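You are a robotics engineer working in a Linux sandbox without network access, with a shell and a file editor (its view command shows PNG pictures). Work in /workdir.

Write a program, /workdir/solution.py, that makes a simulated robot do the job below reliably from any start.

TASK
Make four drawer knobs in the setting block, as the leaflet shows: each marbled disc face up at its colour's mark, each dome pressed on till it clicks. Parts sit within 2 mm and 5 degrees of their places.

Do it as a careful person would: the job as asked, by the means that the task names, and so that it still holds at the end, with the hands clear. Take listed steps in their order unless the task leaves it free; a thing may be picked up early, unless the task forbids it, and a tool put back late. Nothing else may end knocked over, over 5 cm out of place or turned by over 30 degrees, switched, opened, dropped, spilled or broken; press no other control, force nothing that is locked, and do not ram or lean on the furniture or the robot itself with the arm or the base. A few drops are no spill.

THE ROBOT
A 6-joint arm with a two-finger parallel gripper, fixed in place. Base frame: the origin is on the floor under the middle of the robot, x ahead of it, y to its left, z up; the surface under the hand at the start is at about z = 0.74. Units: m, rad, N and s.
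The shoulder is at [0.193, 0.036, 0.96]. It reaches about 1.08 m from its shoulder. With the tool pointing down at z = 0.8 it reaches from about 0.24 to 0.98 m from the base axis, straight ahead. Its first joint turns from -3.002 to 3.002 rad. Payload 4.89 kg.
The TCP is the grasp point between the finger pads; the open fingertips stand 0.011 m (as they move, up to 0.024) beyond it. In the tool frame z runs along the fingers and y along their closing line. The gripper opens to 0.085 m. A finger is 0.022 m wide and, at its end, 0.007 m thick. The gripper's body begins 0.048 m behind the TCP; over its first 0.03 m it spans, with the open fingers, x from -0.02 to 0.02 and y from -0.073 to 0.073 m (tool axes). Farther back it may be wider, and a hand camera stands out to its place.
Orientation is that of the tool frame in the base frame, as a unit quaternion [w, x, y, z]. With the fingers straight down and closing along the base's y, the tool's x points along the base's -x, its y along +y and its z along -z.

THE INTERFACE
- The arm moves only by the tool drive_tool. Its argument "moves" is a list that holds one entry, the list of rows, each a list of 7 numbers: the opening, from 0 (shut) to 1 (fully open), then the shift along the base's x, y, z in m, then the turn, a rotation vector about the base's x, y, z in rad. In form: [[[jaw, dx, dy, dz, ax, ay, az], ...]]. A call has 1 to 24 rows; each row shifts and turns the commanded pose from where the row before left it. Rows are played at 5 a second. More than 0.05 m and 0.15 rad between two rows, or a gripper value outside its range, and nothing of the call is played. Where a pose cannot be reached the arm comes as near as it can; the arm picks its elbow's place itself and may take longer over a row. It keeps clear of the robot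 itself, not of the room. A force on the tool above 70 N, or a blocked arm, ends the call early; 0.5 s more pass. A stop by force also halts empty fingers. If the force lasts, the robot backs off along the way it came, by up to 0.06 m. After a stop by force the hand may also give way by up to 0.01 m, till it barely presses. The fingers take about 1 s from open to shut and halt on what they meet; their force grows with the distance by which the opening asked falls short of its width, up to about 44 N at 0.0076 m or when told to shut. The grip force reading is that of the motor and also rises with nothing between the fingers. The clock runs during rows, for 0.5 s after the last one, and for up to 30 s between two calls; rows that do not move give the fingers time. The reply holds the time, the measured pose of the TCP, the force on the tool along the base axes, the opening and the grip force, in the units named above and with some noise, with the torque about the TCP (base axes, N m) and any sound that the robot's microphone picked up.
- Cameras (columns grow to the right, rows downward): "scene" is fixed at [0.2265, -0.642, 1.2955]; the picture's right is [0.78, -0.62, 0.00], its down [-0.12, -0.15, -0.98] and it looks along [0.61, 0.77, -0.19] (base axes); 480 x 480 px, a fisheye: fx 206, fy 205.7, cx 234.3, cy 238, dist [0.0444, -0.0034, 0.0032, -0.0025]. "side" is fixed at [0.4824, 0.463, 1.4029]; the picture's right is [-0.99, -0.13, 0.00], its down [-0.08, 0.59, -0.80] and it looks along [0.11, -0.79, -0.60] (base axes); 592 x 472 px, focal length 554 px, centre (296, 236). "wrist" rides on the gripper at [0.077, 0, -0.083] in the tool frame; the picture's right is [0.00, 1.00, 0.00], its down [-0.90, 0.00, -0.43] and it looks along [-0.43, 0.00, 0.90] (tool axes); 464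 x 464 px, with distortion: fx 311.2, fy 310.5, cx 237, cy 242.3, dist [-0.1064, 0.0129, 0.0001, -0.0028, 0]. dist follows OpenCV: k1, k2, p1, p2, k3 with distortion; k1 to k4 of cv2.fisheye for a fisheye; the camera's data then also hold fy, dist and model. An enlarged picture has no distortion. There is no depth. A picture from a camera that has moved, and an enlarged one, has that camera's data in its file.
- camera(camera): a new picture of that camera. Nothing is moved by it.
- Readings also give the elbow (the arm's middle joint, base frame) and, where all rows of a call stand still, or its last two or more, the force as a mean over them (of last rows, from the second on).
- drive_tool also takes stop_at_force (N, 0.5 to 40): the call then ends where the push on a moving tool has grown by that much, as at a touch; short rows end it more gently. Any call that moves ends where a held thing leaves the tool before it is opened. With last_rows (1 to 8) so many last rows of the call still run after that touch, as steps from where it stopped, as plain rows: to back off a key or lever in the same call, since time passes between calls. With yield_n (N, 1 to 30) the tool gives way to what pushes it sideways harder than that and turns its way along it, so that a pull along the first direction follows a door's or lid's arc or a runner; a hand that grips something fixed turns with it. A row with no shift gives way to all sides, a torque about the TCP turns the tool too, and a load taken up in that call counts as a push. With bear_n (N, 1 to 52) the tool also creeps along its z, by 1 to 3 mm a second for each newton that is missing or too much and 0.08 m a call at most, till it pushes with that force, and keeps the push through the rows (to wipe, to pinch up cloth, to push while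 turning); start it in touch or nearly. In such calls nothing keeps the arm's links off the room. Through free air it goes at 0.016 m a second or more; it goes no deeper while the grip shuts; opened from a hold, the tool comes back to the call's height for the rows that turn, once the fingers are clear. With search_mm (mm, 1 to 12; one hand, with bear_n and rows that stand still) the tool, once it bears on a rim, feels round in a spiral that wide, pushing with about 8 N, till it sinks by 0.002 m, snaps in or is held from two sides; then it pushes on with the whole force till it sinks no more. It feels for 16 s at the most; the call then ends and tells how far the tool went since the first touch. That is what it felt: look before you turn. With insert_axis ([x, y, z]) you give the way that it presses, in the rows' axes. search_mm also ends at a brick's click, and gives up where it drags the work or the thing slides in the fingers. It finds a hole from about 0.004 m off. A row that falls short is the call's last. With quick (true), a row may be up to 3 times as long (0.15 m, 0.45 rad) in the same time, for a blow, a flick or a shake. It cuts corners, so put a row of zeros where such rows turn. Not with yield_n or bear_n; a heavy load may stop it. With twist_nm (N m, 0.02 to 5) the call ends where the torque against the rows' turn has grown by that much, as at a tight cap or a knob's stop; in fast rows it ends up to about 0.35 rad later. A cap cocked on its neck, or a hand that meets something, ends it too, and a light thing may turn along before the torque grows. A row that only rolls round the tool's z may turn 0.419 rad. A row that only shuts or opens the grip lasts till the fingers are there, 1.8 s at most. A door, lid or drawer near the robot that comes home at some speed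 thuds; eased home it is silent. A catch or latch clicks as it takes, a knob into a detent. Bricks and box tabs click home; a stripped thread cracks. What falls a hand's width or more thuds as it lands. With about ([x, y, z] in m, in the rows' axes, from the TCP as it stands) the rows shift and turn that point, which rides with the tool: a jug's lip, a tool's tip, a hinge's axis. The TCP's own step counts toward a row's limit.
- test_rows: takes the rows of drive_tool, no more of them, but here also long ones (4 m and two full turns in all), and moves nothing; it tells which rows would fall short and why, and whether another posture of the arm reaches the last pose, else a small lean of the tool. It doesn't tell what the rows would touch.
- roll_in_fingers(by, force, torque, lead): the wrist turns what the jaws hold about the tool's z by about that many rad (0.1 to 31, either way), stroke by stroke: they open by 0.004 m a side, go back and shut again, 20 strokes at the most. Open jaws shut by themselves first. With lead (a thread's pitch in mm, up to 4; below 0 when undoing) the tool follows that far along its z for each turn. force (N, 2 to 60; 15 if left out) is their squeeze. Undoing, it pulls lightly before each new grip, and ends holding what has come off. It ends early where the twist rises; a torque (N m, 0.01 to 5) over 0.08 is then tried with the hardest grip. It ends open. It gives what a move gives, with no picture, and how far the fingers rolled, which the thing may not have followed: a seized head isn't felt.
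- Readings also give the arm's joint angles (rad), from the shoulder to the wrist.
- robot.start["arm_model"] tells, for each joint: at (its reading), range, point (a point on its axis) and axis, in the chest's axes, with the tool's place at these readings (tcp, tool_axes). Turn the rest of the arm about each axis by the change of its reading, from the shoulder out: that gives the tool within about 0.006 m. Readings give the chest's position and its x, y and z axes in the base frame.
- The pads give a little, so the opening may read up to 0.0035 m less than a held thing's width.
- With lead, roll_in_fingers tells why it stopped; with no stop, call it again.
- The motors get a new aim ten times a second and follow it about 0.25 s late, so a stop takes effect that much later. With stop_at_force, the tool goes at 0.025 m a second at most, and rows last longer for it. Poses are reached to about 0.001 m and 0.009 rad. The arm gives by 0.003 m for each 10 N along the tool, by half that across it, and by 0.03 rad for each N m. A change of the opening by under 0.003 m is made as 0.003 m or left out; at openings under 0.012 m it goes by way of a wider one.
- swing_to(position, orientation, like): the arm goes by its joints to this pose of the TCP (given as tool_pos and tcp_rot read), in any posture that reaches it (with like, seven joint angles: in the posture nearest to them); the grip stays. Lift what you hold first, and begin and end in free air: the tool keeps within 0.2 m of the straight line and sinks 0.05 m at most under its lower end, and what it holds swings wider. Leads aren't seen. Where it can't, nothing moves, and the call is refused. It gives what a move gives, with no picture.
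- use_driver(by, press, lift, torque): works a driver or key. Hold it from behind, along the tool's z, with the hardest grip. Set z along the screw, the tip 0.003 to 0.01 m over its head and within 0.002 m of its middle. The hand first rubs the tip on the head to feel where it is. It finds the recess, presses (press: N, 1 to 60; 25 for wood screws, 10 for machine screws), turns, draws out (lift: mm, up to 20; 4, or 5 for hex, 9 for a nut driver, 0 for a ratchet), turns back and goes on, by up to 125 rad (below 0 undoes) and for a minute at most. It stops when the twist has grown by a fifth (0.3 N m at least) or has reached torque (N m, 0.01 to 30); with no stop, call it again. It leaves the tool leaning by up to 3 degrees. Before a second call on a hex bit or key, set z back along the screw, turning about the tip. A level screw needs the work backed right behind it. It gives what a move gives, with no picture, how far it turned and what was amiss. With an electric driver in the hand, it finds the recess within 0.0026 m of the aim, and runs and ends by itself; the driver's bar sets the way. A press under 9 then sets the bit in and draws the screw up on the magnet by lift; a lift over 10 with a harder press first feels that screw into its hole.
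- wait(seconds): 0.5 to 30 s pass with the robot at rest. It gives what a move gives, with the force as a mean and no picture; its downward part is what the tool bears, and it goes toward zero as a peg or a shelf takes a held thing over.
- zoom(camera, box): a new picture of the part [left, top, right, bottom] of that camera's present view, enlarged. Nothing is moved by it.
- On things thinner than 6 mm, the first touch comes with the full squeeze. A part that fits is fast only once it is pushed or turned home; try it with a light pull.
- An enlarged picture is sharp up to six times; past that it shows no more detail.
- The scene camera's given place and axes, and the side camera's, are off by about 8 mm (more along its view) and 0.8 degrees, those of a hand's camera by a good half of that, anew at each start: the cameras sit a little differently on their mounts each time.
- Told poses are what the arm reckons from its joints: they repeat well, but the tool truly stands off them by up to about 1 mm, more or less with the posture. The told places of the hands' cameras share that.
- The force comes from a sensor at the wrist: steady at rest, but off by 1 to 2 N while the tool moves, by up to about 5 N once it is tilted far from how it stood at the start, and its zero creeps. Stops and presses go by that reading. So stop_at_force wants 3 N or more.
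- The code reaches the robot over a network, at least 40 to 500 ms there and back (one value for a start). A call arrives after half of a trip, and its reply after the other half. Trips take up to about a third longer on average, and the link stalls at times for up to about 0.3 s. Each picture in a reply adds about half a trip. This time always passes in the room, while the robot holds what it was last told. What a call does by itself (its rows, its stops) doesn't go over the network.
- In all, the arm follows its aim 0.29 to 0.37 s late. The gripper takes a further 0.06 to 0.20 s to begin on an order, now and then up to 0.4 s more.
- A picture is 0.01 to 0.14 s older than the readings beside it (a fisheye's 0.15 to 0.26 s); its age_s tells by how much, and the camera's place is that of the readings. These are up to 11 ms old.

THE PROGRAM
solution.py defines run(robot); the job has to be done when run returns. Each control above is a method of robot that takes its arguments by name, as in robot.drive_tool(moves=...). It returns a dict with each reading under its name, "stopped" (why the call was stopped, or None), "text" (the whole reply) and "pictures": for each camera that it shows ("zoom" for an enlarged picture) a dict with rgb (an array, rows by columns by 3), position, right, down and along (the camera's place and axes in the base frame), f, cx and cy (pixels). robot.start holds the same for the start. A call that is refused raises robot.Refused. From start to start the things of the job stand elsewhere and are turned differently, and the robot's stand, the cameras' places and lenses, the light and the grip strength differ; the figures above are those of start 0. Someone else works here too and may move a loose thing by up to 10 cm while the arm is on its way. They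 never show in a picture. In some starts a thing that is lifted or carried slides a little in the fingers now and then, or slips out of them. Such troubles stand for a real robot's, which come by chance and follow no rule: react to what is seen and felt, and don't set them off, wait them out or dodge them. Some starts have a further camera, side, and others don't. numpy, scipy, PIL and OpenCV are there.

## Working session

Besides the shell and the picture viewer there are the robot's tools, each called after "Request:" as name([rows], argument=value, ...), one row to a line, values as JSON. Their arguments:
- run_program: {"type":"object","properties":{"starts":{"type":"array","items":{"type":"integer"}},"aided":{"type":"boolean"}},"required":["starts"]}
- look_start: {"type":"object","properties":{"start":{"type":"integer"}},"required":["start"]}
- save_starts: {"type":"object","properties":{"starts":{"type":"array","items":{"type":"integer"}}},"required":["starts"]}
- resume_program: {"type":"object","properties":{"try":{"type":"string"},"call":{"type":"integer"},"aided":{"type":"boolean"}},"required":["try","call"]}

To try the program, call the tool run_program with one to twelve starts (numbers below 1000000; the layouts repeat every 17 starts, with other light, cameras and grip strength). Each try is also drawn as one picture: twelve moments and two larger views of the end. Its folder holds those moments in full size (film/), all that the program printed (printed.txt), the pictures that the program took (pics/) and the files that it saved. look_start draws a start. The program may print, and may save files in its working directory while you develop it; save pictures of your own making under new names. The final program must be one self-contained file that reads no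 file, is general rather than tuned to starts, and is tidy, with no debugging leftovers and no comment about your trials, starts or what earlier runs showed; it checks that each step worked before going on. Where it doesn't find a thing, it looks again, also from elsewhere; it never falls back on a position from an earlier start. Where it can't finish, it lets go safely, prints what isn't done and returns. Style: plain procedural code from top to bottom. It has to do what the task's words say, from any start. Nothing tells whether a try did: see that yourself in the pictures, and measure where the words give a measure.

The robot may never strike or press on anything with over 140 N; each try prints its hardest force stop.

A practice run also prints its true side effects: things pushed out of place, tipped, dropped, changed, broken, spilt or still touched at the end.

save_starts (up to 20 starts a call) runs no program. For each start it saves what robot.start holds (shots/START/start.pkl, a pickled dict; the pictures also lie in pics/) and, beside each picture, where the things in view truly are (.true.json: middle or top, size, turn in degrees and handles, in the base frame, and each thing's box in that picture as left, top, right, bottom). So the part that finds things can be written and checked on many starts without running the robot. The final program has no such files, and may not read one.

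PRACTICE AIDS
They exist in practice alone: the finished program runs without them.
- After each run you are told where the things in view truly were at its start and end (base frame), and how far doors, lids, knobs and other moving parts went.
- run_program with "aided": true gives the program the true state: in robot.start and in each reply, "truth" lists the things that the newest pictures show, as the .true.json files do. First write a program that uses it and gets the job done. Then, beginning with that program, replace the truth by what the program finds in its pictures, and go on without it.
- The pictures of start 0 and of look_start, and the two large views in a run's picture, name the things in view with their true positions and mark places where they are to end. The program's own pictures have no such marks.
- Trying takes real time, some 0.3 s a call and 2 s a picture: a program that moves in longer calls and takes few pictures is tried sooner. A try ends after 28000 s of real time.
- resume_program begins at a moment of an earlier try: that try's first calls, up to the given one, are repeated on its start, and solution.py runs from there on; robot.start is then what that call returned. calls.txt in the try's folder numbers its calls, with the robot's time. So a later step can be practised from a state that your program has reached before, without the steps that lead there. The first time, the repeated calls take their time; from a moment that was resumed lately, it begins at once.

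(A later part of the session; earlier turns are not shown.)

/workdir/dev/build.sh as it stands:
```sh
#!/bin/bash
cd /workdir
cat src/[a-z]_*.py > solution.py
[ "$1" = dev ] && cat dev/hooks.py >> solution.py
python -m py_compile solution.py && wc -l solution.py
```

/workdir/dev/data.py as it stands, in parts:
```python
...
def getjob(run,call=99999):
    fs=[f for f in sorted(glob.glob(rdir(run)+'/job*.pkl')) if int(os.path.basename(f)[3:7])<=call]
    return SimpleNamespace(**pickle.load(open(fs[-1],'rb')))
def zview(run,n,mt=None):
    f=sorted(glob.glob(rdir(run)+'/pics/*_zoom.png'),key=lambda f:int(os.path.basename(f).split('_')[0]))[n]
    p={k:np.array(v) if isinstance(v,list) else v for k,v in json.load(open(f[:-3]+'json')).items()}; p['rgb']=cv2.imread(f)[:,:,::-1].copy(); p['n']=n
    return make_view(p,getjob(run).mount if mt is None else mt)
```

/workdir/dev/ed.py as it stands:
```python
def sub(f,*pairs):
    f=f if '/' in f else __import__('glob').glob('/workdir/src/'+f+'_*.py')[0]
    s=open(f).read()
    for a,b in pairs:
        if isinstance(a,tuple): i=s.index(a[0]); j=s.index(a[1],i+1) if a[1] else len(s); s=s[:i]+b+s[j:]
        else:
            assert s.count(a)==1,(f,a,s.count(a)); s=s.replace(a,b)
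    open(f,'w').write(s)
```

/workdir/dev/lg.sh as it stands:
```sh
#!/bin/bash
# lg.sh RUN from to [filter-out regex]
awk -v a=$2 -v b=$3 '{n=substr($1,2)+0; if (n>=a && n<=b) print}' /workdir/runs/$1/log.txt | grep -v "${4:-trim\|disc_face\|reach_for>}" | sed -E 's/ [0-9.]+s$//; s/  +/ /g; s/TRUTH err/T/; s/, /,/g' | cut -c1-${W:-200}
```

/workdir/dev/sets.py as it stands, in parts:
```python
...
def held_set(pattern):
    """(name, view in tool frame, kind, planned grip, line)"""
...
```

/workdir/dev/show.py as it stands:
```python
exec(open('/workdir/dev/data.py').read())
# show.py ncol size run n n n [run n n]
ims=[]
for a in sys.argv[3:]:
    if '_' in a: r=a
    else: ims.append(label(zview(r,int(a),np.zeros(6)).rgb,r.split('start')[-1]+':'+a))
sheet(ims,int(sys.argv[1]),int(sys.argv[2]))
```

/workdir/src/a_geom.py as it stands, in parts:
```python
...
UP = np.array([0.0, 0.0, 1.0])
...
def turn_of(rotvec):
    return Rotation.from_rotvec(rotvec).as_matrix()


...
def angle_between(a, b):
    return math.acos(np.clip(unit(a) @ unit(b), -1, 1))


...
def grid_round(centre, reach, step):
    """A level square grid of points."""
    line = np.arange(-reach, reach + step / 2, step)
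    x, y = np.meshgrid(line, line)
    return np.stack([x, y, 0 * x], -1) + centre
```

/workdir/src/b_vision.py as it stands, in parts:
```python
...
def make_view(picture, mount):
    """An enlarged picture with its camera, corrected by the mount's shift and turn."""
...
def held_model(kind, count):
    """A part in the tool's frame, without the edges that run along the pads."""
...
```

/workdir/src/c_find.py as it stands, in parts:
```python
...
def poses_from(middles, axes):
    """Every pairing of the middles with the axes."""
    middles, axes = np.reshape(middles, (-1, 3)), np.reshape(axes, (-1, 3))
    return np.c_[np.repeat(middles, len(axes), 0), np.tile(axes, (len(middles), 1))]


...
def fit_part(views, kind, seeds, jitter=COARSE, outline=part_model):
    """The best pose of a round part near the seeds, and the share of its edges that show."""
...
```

```bash
cd /workdir && W=420 dev/lg.sh 014_start3 0 500 'trim\|reach_for>\|spot_parts\|look_over\|fit_level\|drv'
```

```text
c0 fit_one> blank
c12 fit_part [2,3] blank [614.5,-609.7,764.4] tilt 0.7 dir -129 0.86 T [-1.5,0.3,-1.6] tilt 0 hover -12.5
c12 inspect ('[614.5,-609.7,764.4] tilt 0.0 dir 0',0)
c14 reach_for [614.5,-609.7,789.0] turn -2 lean [-0. 0.] grip [0.0,0.0,24.6] tilt 180.0 dir 0 seatable True
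c15 fit_part [4] blank [614.1,-609.7,764.4] tilt 0.0 dir 0 0.98 T [-1.9,0.3,-1.6] tilt 0 hover -12.5
c22 set_gap gap 0.0388 z 789.4 F [-0.3 0.1 -0.1]
c23 pick_up gap 0.0388
c28 fit_part [5] blank [0.4,-0.6,24.9] tilt 180.0 dir 0 0.80
c28 fit_part [5] blank [0.9,-0.6,24.5] tilt 178.8 dir 180 0.85
c28 look_at_grip False turn -15 lean [-0. 0.] T [-1.9,1.1,-1.1] tilt 1 est tilt 0.2
c33 TEXT [384.9,-466.9,798.6] [1.0,0.1,0.6] ['the tool went since the first touch: [-0.0027,-0.0017,-0.0141]','stopped in row 5: it sank and bears again,or is held from two sides; the commanded pose is now the measured one']
c33 lower_into True got 14.2 of 14.5 off [-2.3,-1.9]
c38 fit_part [7] blank [384.5,-466.5,773.4] tilt 0.0 dir 0 0.97 T [-0.5,0.5,-1.6] tilt 0 hover -14.5
c38 fit_one DONE ('blank',0) t=96.3
c38 fit_one> blank
c51 fit_part [10,11] blank [552.0,-607.8,764.5] tilt 1.8 dir -129 0.75 T [-1.0,0.2,-1.5] tilt 0 hover -12.7
c51 inspect ('[552.0,-607.8,764.5] tilt 0.0 dir 0',1)
c53 reach_for [552.0,-607.8,789.1] turn -9 lean [0. 0.] grip [0.0,0.0,24.6] tilt 180.0 dir 0 seatable True
c54 fit_part [12] blank [551.8,-607.5,764.5] tilt 0.0 dir 0 0.97 T [-1.2,0.5,-1.5] tilt 0 hover -12.4
c58 set_gap gap 0.0385 z 788.6 F [ 0.9 -0.4 0.4]
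c59 pick_up gap 0.0385
c64 fit_part [13] blank [0.2,-0.6,24.0] tilt 180.0 dir 0 0.77
c64 fit_part [13] blank [0.1,-0.6,24.3] tilt 179.4 dir 180 0.83
c64 look_at_grip False turn -12 lean [0. 0.] T [-2.3,0.9,-0.7] tilt 0 est tilt 0.0
c72 TEXT [392.9,-527.4,797.5] [0.3,0.2,0.3] ['the tool went since the first touch: [0.001,0.0027,-0.0141]','stopped in row 5: it sank and bears again,or is held from two sides; the commanded pose is now the measured one']
c72 lower_into True got 14.4 of 14.5 off [0.9,2.8]
c77 fit_part [15] blank [392.4,-527.6,773.4] tilt 0.0 dir 0 0.96 T [-1.6,0.4,-1.6] tilt 0 hover -14.5
c77 fit_one DONE ('blank',1) t=157.8
c77 fit_one> disc
c90 fit_part [18,19] disc [556.1,-532.1,759.1] tilt 0.3 dir -14 0.87 T [-1.9,-0.1,-0.9] tilt 0 hover -0.0
c90 fit_part [18,19] disc [556.1,-532.1,759.1] tilt 0.3 dir -13 0.87 T [-1.9,-0.1,-0.9] tilt 0 hover -0.0
c90 face_of teal 0.86 marb 2.00
c90 inspect ('[556.1,-532.1,759.1] tilt 0.0 dir 0',0)
c92 reach_for [556.1,-532.1,781.0] turn -13 lean [0. 0.] grip [0.0,0.0,21.8] tilt 180.0 dir 0 seatable True
c93 fit_part [20] disc [555.9,-531.9,759.1] tilt 0.0 dir 0 0.92 T [-2.1,0.1,-0.9] tilt 0 hover 0.0
c100 set_gap gap 0.0329 z 780.7 F [ 0.4 0.1 -0.2]
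c101 pick_up gap 0.0329
c104 fit_part [21] disc [-0.4,-0.5,21.6] tilt 180.0 dir 0 0.96
c104 fit_part [21] disc [-0.1,-0.5,21.2] tilt 179.5 dir 180 0.96
c104 look_at_grip False turn -15 lean [-0. 0.] T [-1.3,1.2,-0.8] tilt 1 est tilt 0.3
c105 fit_part [22] blank [384.2,-466.5,773.4] tilt 0.0 dir 0 0.90 T [-0.8,0.5,-1.6] tilt 0 hover -33.5
c111 lower_into True got -0.6 of 0.0 off [0.2,0.4]
c120 fit_part [23] blank [384.4,-466.5,773.4] tilt 0.0 dir 0 0.96 T [-1.6,0.5,-1.6] tilt 0 hover -33.5
c124 touch -0.3
c125 face_of teal 0.84 marb 1.96
c125 fit_one DONE ('disc',0) t=229.0
c125 fit_one> disc
c138 fit_part [26,27] disc [498.1,-530.4,758.8] tilt 0.9 dir 2 0.84 T [-1.9,0.6,-1.2] tilt 0 hover -0.4
c138 fit_part [26,27] disc [498.1,-530.4,758.9] tilt 0.5 dir -5 0.84 T [-1.9,0.6,-1.1] tilt 0 hover -0.3
c138 face_of pink 0.80 marb 1.58
c138 inspect None
c144 fit_part [28,29] disc [614.0,-533.6,758.7] tilt 0.5 dir -168 0.73 T [-1.0,0.4,-1.3] tilt 0 hover -0.5
c144 fit_part [28,29] disc [614.0,-533.9,757.0] tilt 10.4 dir 151 0.49 T [-1.0,0.1,-3.0] tilt 0 hover -3.6
c144 face_of gold 0.69 marb 1.37
c144 inspect None
c150 fit_part [30,31] disc [671.9,-535.3,759.1] tilt 0.6 dir -34 0.87 T [-1.1,0.7,-0.9] tilt 0 hover -0.1
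c150 fit_part [30,31] disc [671.9,-535.3,759.1] tilt 0.6 dir -33 0.87 T [-1.1,0.7,-0.9] tilt 0 hover -0.1
c150 face_of purple 0.80 marb 1.58
c150 inspect ('[671.9,-535.3,759.1] tilt 0.0 dir 0',1)
c152 reach_for [671.9,-535.3,781.0] turn -9 lean [-0. 0.] grip [0.0,0.0,21.8] tilt 180.0 dir 0 seatable True
c153 fit_part [32] disc [671.9,-535.1,759.1] tilt 0.0 dir 0 0.94 T [-1.1,0.9,-0.9] tilt 0 hover 0.0
c157 set_gap gap 0.0329 z 781.1 F [ 0.4 -0.1 -0. ]
c158 pick_up gap 0.0329
c161 fit_part [33] disc [0.4,-0.4,22.0] tilt 180.0 dir 0 0.94
c161 fit_part [33] disc [-3.7,-0.3,25.5] tilt 175.5 dir 180 0.87
c161 look_at_grip False turn -12 lean [ 0. -0.] T [-1.9,0.7,-1.2] tilt 1 est tilt 0.3
c162 fit_part [34] blank [392.4,-527.6,773.4] tilt 0.0 dir 0 0.92 T [-1.6,0.4,-1.6] tilt 0 hover -33.5
c168 lower_into True got -0.8 of 0.4 off [0.3,0.4]
c177 fit_part [35] blank [390.6,-527.0,773.4] tilt 0.0 dir 0 0.63 T [-3.4,1.0,-1.6] tilt 0 hover -33.5
c180 touch 9.3
c192 sweep_rim done
c195 fit_part [36] blank [392.5,-527.6,773.4] tilt 0.0 dir 0 0.97 T [-1.5,0.4,-1.6] tilt 0 hover -33.5
c199 touch -0.4
c200 face_of purple 0.86 marb 1.76
c200 fit_one DONE ('disc',1) t=350.5
c200 fit_one> dome
c202 TEST would fall short: row 21 (row 21: the arm would meet the robot's body; short by 0.017 m and 0.017 rad; no clear posture reaches the last pose from here; it does with the 
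c214 fit_part [39,40] dome [87.4,-536.3,765.5] tilt 2.3 dir 125 0.82 T [-0.6,0.7,-0.5] tilt 0 hover -0.2
c216 TEXT [64.9,-465.7,843.7] [0.2,-0.5,1.1] ["out of reach,approached as far as the arm can: row 4 (row 4: the arm would meet the robot's body; short by 0.003 m and 0.035 rad)"]
c218 TEXT [66.8,-465.8,842.7] [-0.5,-0.1,1.7] ["out of reach,approached as far as the arm can: row 1 (row 1: the arm would meet the robot's body; short by 0.006 m and 0.087 rad)"]
c220 TEXT [66.7,-465.8,842.8] [-0.2,0.0,1.6] ["out of reach,approached as far as the arm can: row 1 (row 1: the arm would meet the robot's body; short by 0.01 m and 0.087 rad)"]
c223 fit_part [39,40,41] dome [87.5,-536.3,765.4] tilt 1.5 dir 73 0.89 T [-0.5,0.7,-0.6] tilt 0 hover -0.3
c223 fit_part [39,40,41] dome [87.5,-536.3,761.4] tilt 178.3 dir -68 0.81 T [-0.5,0.7,-4.6] tilt 0 hover -4.2
c223 inspect ('[87.5,-536.3,765.4] tilt 0.0 dir 0',0)
c225 reach_for [87.5,-536.3,785.9] turn -13 lean [-0. 0.] grip [0.0,0.0,20.4] tilt 180.0 dir 0 seatable True
c226 fit_part [42] dome [87.7,-536.3,765.4] tilt 0.0 dir 0 0.96 T [-0.3,0.7,-0.6] tilt 0 hover 0.0
c233 set_gap gap 0.0336 z 785.8 F [0.5 0.2 0.4]
c234 pick_up gap 0.0336
c237 fit_part [43] dome [-0.4,-0.5,20.3] tilt 180.0 dir 0 0.36
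c237 fit_part [43] dome [1.0,-0.7,30.0] tilt 180.0 dir 180 0.43
c237 look_at_grip True turn -15 lean [0. 0.] T [-0.9,1.6,-0.6] tilt 0 est tilt 0.1
c237 SETBACK in seat the dome slid in the fingers
c238 put_down> 
c241 shows_bare_table True [476.9,-338.2,739.1]
c242 fit_part [45] dome [0.2,-0.3,20.3] tilt 180.0 dir 0 0.99
c242 fit_part [45] dome [0.5,-0.4,19.8] tilt 179.4 dir 0 0.98
c242 look_at_grip False turn 0 lean [ 0. -0.] T [-1.7,0.4,-1.3] tilt 0 est tilt 0.4
c248 put_down [477.1,-337.8,747.5] tilt 0.6 dir -78turn -11 lean [0. 0.]
c249 fit_one> dome
c262 fit_part [48,49] dome [477.3,-338.4,747.9] tilt 1.9 dir -178 0.80 T [-1.7,0.6,-0.1] tilt 0 hover -0.1
c265 fit_part [48,49,50] dome [477.3,-338.3,747.7] tilt 1.3 dir 131 0.80 T [-1.7,0.7,-0.3] tilt 0 hover -0.1
c265 fit_part [48,49,50] dome [477.5,-338.5,743.6] tilt 177.6 dir -19 0.80 T [-1.5,0.5,-4.4] tilt 0 hover -4.0
c265 inspect ('[477.3,-338.3,747.7] tilt 0.0 dir 0',1)
c267 reach_for [477.3,-338.3,768.1] turn -11 lean [-0. 0.] grip [0.0,0.0,20.4] tilt 180.0 dir 0 seatable True
c268 fit_part [51] dome [477.2,-338.3,747.7] tilt 0.0 dir 0 0.75 T [-1.8,0.7,-0.3] tilt 0 hover 0.2
c275 set_gap gap 0.0336 z 768.4 F [ 0.3 -0.4 0.1]
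c276 pick_up gap 0.0336
c281 fit_part [52] dome [0.4,-0.2,20.6] tilt 180.0 dir 0 0.60
c281 fit_part [52] dome [-3.2,-0.0,23.8] tilt 177.2 dir 180 0.68
c281 look_at_grip False turn -12 lean [0. 0.] T [-1.3,1.0,-0.4] tilt 1 est tilt 0.3
c282 fit_part [53] blank [392.6,-527.5,773.4] tilt 0.0 dir 0 0.93 T [-1.4,0.5,-1.6] tilt 0 hover -33.5
c289 TEXT [390.2,-526.8,816.5] [2.2,0.8,1.2] ['the tool went since the first touch: [-0.0031,-0.0028,-0.0031]','stopped in row 5: it sank and bears again,or is held from two sides; the commanded pose is now the measured one']
c289 lower_into True got 2.6 of 3.8 off [-2.7,-2.0]
c294 fit_part [54] blank [393.0,-527.8,773.4] tilt 0.0 dir 0 0.97 T [-1.0,1.2,-1.6] tilt 0 hover -33.5
c298 touch 1.6
c307 fit_one DONE ('dome',1) t=516.0
```

```bash
cd /workdir && python dev/show.py 4 330 014_start3 43 45 52 53 5 6 35 33
```

```text
(no output)
```

View /workdir/my/m.png

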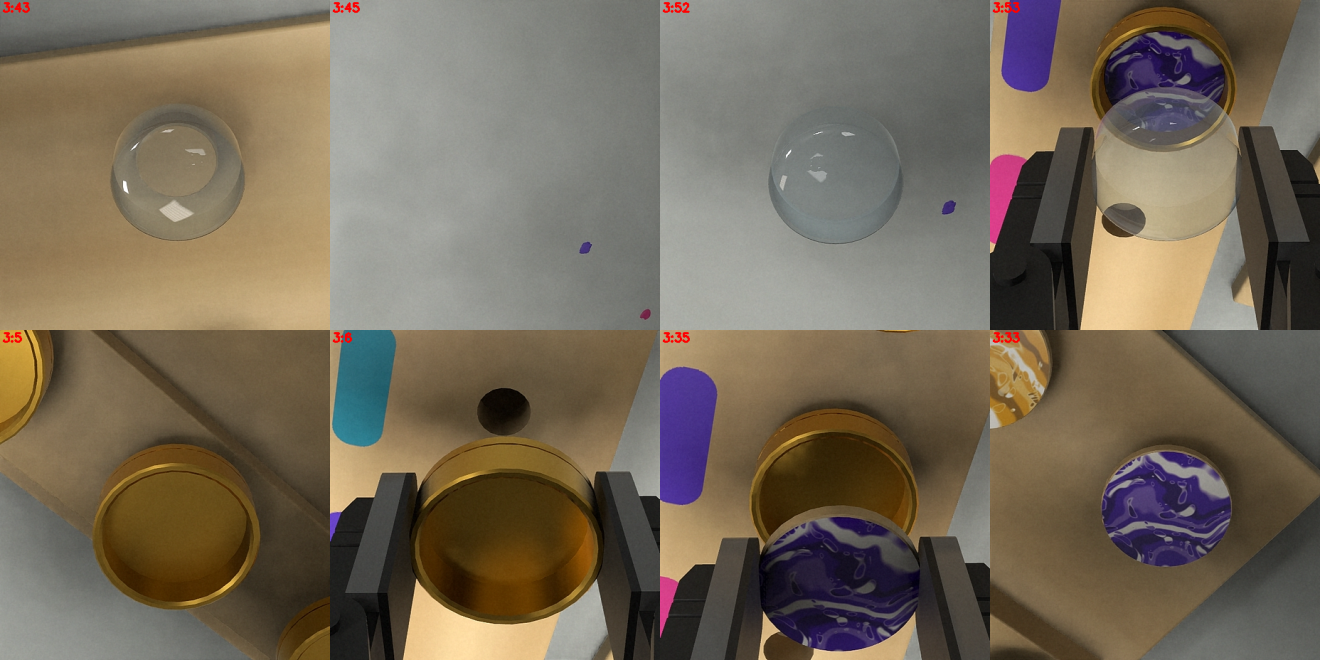

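```bash
cd /workdir && cat dev/sets.py | head -40; cat > /tmp/t.py <<'E'
exec(open('dev/data.py').read())
job=getjob('014_start3')
def hv(run,n):
    v=zview(run,n); raw=make_view(v.picture,np.zeros(6))
    import re
    return v
def notint(kind,count):
    w=held_model(kind,count)
    def m(view,poses):
        p,a,t=w(view,poses); return p,a,0*t
    return m
exec(open('dev/sets.py').read())
E
```

```text
exec(open('/workdir/dev/data.py').read())
import re
def _pose(s):
    m=re.search(r'(\[[-\d., ]+\]) tilt ([\d.]+) dir (-?\d+)',s); t,d=np.radians([float(m.group(2)),float(m.group(3))])
    return np.r_[np.array(eval(m.group(1)))/1000,math.sin(t)*math.cos(d),math.sin(t)*math.sin(d),math.cos(t)]
def held_set(pattern):
    """(name, view in tool frame, kind, planned grip, line)"""
    for f in sorted(glob.glob('/workdir/runs/%s/log.txt'%pattern)):
        run=os.path.dirname(f); L=open(f).read().split('\n'); job=getjob(run)
        for i,l in enumerate(L):
            if ' reach_for [' in l: plan=_pose(l.split('grip')[1])
            if 'look_at_grip' in l:
                m=re.search(r'fit_part \[(\d+)\] (\w+)',L[i-1]); v=zview(run,int(m.group(1)),job.mount)
                raw=make_view(v.picture,np.zeros(6)); axes=raw.axes@job.camera_axes.T; pos=raw.eye-axes@job.camera_place
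                v.eye,v.axes=(v.eye-pos)@axes,axes.T@v.axes; v.tool=axes
                yield run.split('start')[1]+':'+m.group(1),v,m.group(2),plan,l
def dome_set(pattern):
    """(name, views, both twins, true tilt, errors)"""
    for f in sorted(glob.glob('/workdir/runs/%s/log.txt'%pattern)):
        run=os.path.dirname(f); L=open(f).read().split('\n'); job=getjob(run)
        for a,b in zip(L,L[1:]):
            ma,mb=[re.search(r'fit_part (\[\d+, .*?\]) dome (.*) TRUTH err (\[.*?\]) tilt (\d+)',x) for x in (a,b)]
            if ma and mb and ma.group(1)==mb.group(1):
                e=[np.linalg.norm(eval(m.group(3))) for m in (ma,mb)]
                if min(e)<4: yield run.split('start')[1]+':'+ma.group(1),[zview(run,n,job.mount) for n in eval(ma.group(1))],[_pose(m.group(2)) for m in (ma,mb)],int(ma.group(4)),e
```

```bash
cd /workdir; python - <<'E'
import sys; sys.path.insert(0,'/workdir/dev')
from ed import sub
s=open('/workdir/dev/data.py').read()
print(s[s.index('def zview'):][:300]); print(open('/workdir/dev/show.py').read())
E
ls runs/014_start3/pics | head -8; ls runs/013_start3/pics | head -6
```

```text
def zview(run,n,mt=None):
    f=sorted(glob.glob(rdir(run)+'/pics/*_zoom.png'),key=lambda f:int(os.path.basename(f).split('_')[0]))[n]
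    p={k:np.array(v) if isinstance(v,list) else v for k,v in json.load(open(f[:-3]+'json')).items()}; p['rgb']=cv2.imread(f)[:,:,::-1].copy(); p['n']=n
    return ma
exec(open('/workdir/dev/data.py').read())
# show.py ncol size run n n n [run n n]
ims=[]
for a in sys.argv[3:]:
    if '_' in a: r=a
    else: ims.append(label(zview(r,int(a),np.zeros(6)).rgb,r.split('start')[-1]+':'+a))
sheet(ims,int(sys.argv[1]),int(sys.argv[2]))

040_zoom.json
040_zoom.png
043_zoom.json
043_zoom.png
047_zoom.json
047_zoom.png
051_zoom.json
051_zoom.png
346_zoom.json
346_zoom.png
349_zoom.json
349_zoom.png
352_zoom.json
352_zoom.png
```

```bash
cd /workdir && mkdir -p runs/014_start3/x && mv runs/014_start3/pics/040_zoom.* runs/014_start3/x/ ; cat > /tmp/t.py <<'E'
exec(open('dev/sets.py').read())
def notint(kind,count):
    w=held_model(kind,count)
    def m(view,poses):
        p,a,t=w(view,poses); return p,a,0*t
    return m
for pat in ('014*','010*'):
  for name,v,kind,plan,l in held_set(pat):
    if kind!='dome': continue
    out=[]
    for M in (held_model,notint):
        k,ks=fit_part([v],kind,plan[None],(0.0007,0.0005,0,0,0,0),M)
        middles = grid_round(0 * UP, 0.009, 0.0015)[..., [0, 2, 1]] + plan[:3]
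        axes = turn_of(np.arange(-6, 7)[:, None] * (0, 0.12, 0)) @ plan[3:]
        s,ss=fit_part([v],kind,poses_from(middles,axes),(0.0007, 0.0005, 0.0007, 0.05, 0, 0.05),M)
        out.append('%s %.2f | %s %.0f %.2f'%((k-plan)[:2]*1000,ks,(s-plan)[:3]*1000,np.degrees(angle_between(s[3:],plan[3:])),ss))
    print(name,*out,sep='   ')
E
python /tmp/t.py 2>&1 | cut -c1-170
```

```text
3:43   [-0.54  0.01] 0.40 | [ 8.5  -0.27  2.57] 11 0.42   [-0.54  0.01] 0.89 | [-0.11 -0.05 -0.46] 1 0.91
3:45   [-0.44 -0.13] 0.99 | [-0.04 -0.14 -0.63] 1 0.97   [-0.44 -0.13] 0.99 | [-0.06 -0.14 -0.61] 1 0.98
3:52   [-0.01 -0.1 ] 0.59 | [ 0.21 -0.73 -2.9 ] 13 0.63   [-0.01 -0.1 ] 0.95 | [-0.04 -0.09  0.11] 1 0.96
0:89   [ 0.15 -0.38] 0.57 | [ 1.46 -0.39  1.05] 42 0.58   [ 0.15 -0.38] 0.98 | [-0.39 -0.35  1.16] 1 0.97
0:98   [ 0.19 -0.54] 0.95 | [ 0.28 -0.55 -0.12] 1 0.95   [ 0.19 -0.54] 0.98 | [ 0.28 -0.55 -0.12] 1 0.98
0:107   [ 0.54 -0.41] 0.81 | [ 0.18 -0.42  0.79] 0 0.80   [ 0.54 -0.42] 0.94 | [ 0.6  -0.41 -0.04] 1 0.93
0:116   [ 0.41 -0.37] 0.71 | [ 1.64 -0.45  1.17] 42 0.69   [ 0.41 -0.38] 0.98 | [ 0.37 -0.37  0.17] 1 0.97
1:116   [ 1.42 -0.36] 0.86 | [ 1.72 -0.35 -0.48] 1 0.83   [ 1.45 -0.35] 0.93 | [ 1.71 -0.36 -0.47] 1 0.92
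1:125   [ 0.2  -0.43] 0.75 | [ 0.89 -0.39 -1.28] 0 0.89   [ 0.19 -0.46] 0.75 | [ 0.87 -0.39 -1.26] 0 0.89
1:131   [ 0.39 -0.38] 0.83 | [-0.77 -0.35  2.  ] 4 0.91   [ 0.4  -0.39] 0.83 | [-0.74 -0.35  1.95] 4 0.91
1:138   [-0.08 -0.54] 0.91 | [ 0.84 -0.47 -1.36] 0 0.94   [-0.08 -0.53] 0.91 | [ 0.51 -0.46 -0.9 ] 0 0.94
1:144   [0.13 0.2 ] 0.91 | [-0.01 -0.31  0.56] 3 0.94   [0.13 0.21] 0.91 | [-0.18 -0.32  0.85] 3 0.94
1:150   [-1.61 -0.63] 0.76 | [-0.99 -0.51 -1.12] 1 0.86   [-1.61 -0.62] 0.76 | [-1.  -0.5 -1.1] 1 0.86
1:161   [-1.06 -0.26] 0.90 | [-2.14 -0.36  1.62] 3 0.91   [-1.06 -0.27] 0.90 | [-2.04 -0.37  1.47] 3 0.91
1:167   [-1.23 -0.56] 0.78 | [-0.46 -0.47 -1.24] 0 0.85   [-1.23 -0.56] 0.78 | [-0.61 -0.48 -1.03] 0 0.86
1:173   [-1.32 -0.27] 0.91 | [-2.86 -0.34  2.21] 3 0.92   [-1.32 -0.27] 0.91 | [-2.97 -0.35  2.38] 3 0.92
1:179   [ 0.05 -0.39] 0.85 | [ 0.49 -0.38 -0.69] 0 0.88   [ 0.05 -0.39] 0.85 | [ 0.48 -0.38 -0.68] 0 0.88
1:185   [-0.32 -0.4 ] 0.91 | [-0.01 -0.42 -0.38] 0 0.91   [-0.32 -0.4 ] 0.96 | [-11.2   -0.26  11.41] 17 0.94
1:193   [ 0.88 -0.44] 0.90 | [ 1.04 -0.44 -0.17] 1 0.89   [ 0.87 -0.44] 0.93 | [ 1.06 -0.44 -0.19] 1 0.93
1:202   [ 0.91 -0.4 ] 0.92 | [ 1.32 -0.39 -0.55] 0 0.92   [ 0.91 -0.4 ] 0.92 | [ 1.33 -0.39 -0.56] 0 0.92
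1:210   [ 0.23 -0.39] 0.93 | [ 0.67 -0.36 -0.77] 1 0.95   [ 0.23 -0.38] 0.95 | [ 0.68 -0.36 -0.78] 1 0.97
1:219   [ 1.04 -0.4 ] 0.89 | [ 1.34 -0.41 -0.29] 1 0.88   [ 1.04 -0.39] 0.96 | [ 1.34 -0.41 -0.3 ] 1 0.96
11:87   [-0.21 -0.3 ] 0.89 | [ 0.14 -0.29 -0.63] 1 0.88   [-0.21 -0.3 ] 0.97 | [ 0.14 -0.29 -0.63] 1 0.97
11:96   [-0.04 -0.44] 0.89 | [ 0.32 -0.34 -0.46] 1 0.88   [-0.04 -0.44] 0.97 | [ 0.32 -0.35 -0.46] 1 0.98
11:117   [ 0.71 -0.19] 0.85 | [ 0.64 -0.2   0.14] 0 0.85   [ 0.71 -0.19] 0.95 | [ 0.64 -0.2   0.14] 0 0.96
11:126   [ 1.15 -0.19] 0.88 | [ 1.11 -0.18 -0.1 ] 2 0.92   [ 1.15 -0.19] 0.94 | [ 1.11 -0.18 -0.09] 2 0.98
16:98   [ 0.02 -0.46] 0.73 | [ 2.33 -0.15  0.03] 43 0.74   [ 0.24 -0.12] 0.89 | [ 1.14 -0.32 -1.1 ] 1 0.91
16:110   [ 0.   -0.28] 0.87 | [ 0.77 -0.18 -0.83] 0 0.92   [ 0.   -0.28] 0.88 | [ 0.77 -0.18 -0.82] 0 0.92
5:193   [-0.67 -0.07] 0.77 | [-0.54  0.22 -0.45] 1 0.78   [-0.67 -0.06] 0.80 | [-0.31  0.22 -0.77] 1 0.79
5:201   [ 0.09 -0.04] 0.85 | [-0.25 -0.07  0.22] 1 0.87   [ 0.09 -0.04] 0.90 | [-0.25 -0.06  0.18] 2 0.92
5:207   [ 0.34 -0.1 ] 0.85 | [ 0.44 -0.06 -0.05] 1 0.84   [ 0.34 -0.1 ] 0.95 | [ 0.45 -0.07 -0.07] 1 0.94
5:216   [ 0.73 -0.05] 0.86 | [ 0.9  -0.06 -0.25] 1 0.89   [ 0.73 -0.05] 0.94 | [ 0.91 -0.06 -0.26] 1 0.95
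5:225   [ 0.51 -0.13] 0.93 | [ 0.63 -0.17 -0.18] 1 0.92   [ 0.5  -0.14] 0.98 | [ 0.63 -0.17 -0.18] 1 0.97
```

```bash
cd /workdir && python - <<'E'
import sys; sys.path.insert(0,'/workdir/dev')
from ed import sub
sub('b',('''"""A part in the tool's frame, without the edges that run along the pads."""''','''"""A part in the tool's frame, against any ground, without the edges that run along the pads."""'''),
("poses[:, None, 1:2]) < width), tint","poses[:, None, 1:2]) < width), 0 * tint"))
E
dev/build.sh dev
```

```text
1718 solution.py
```

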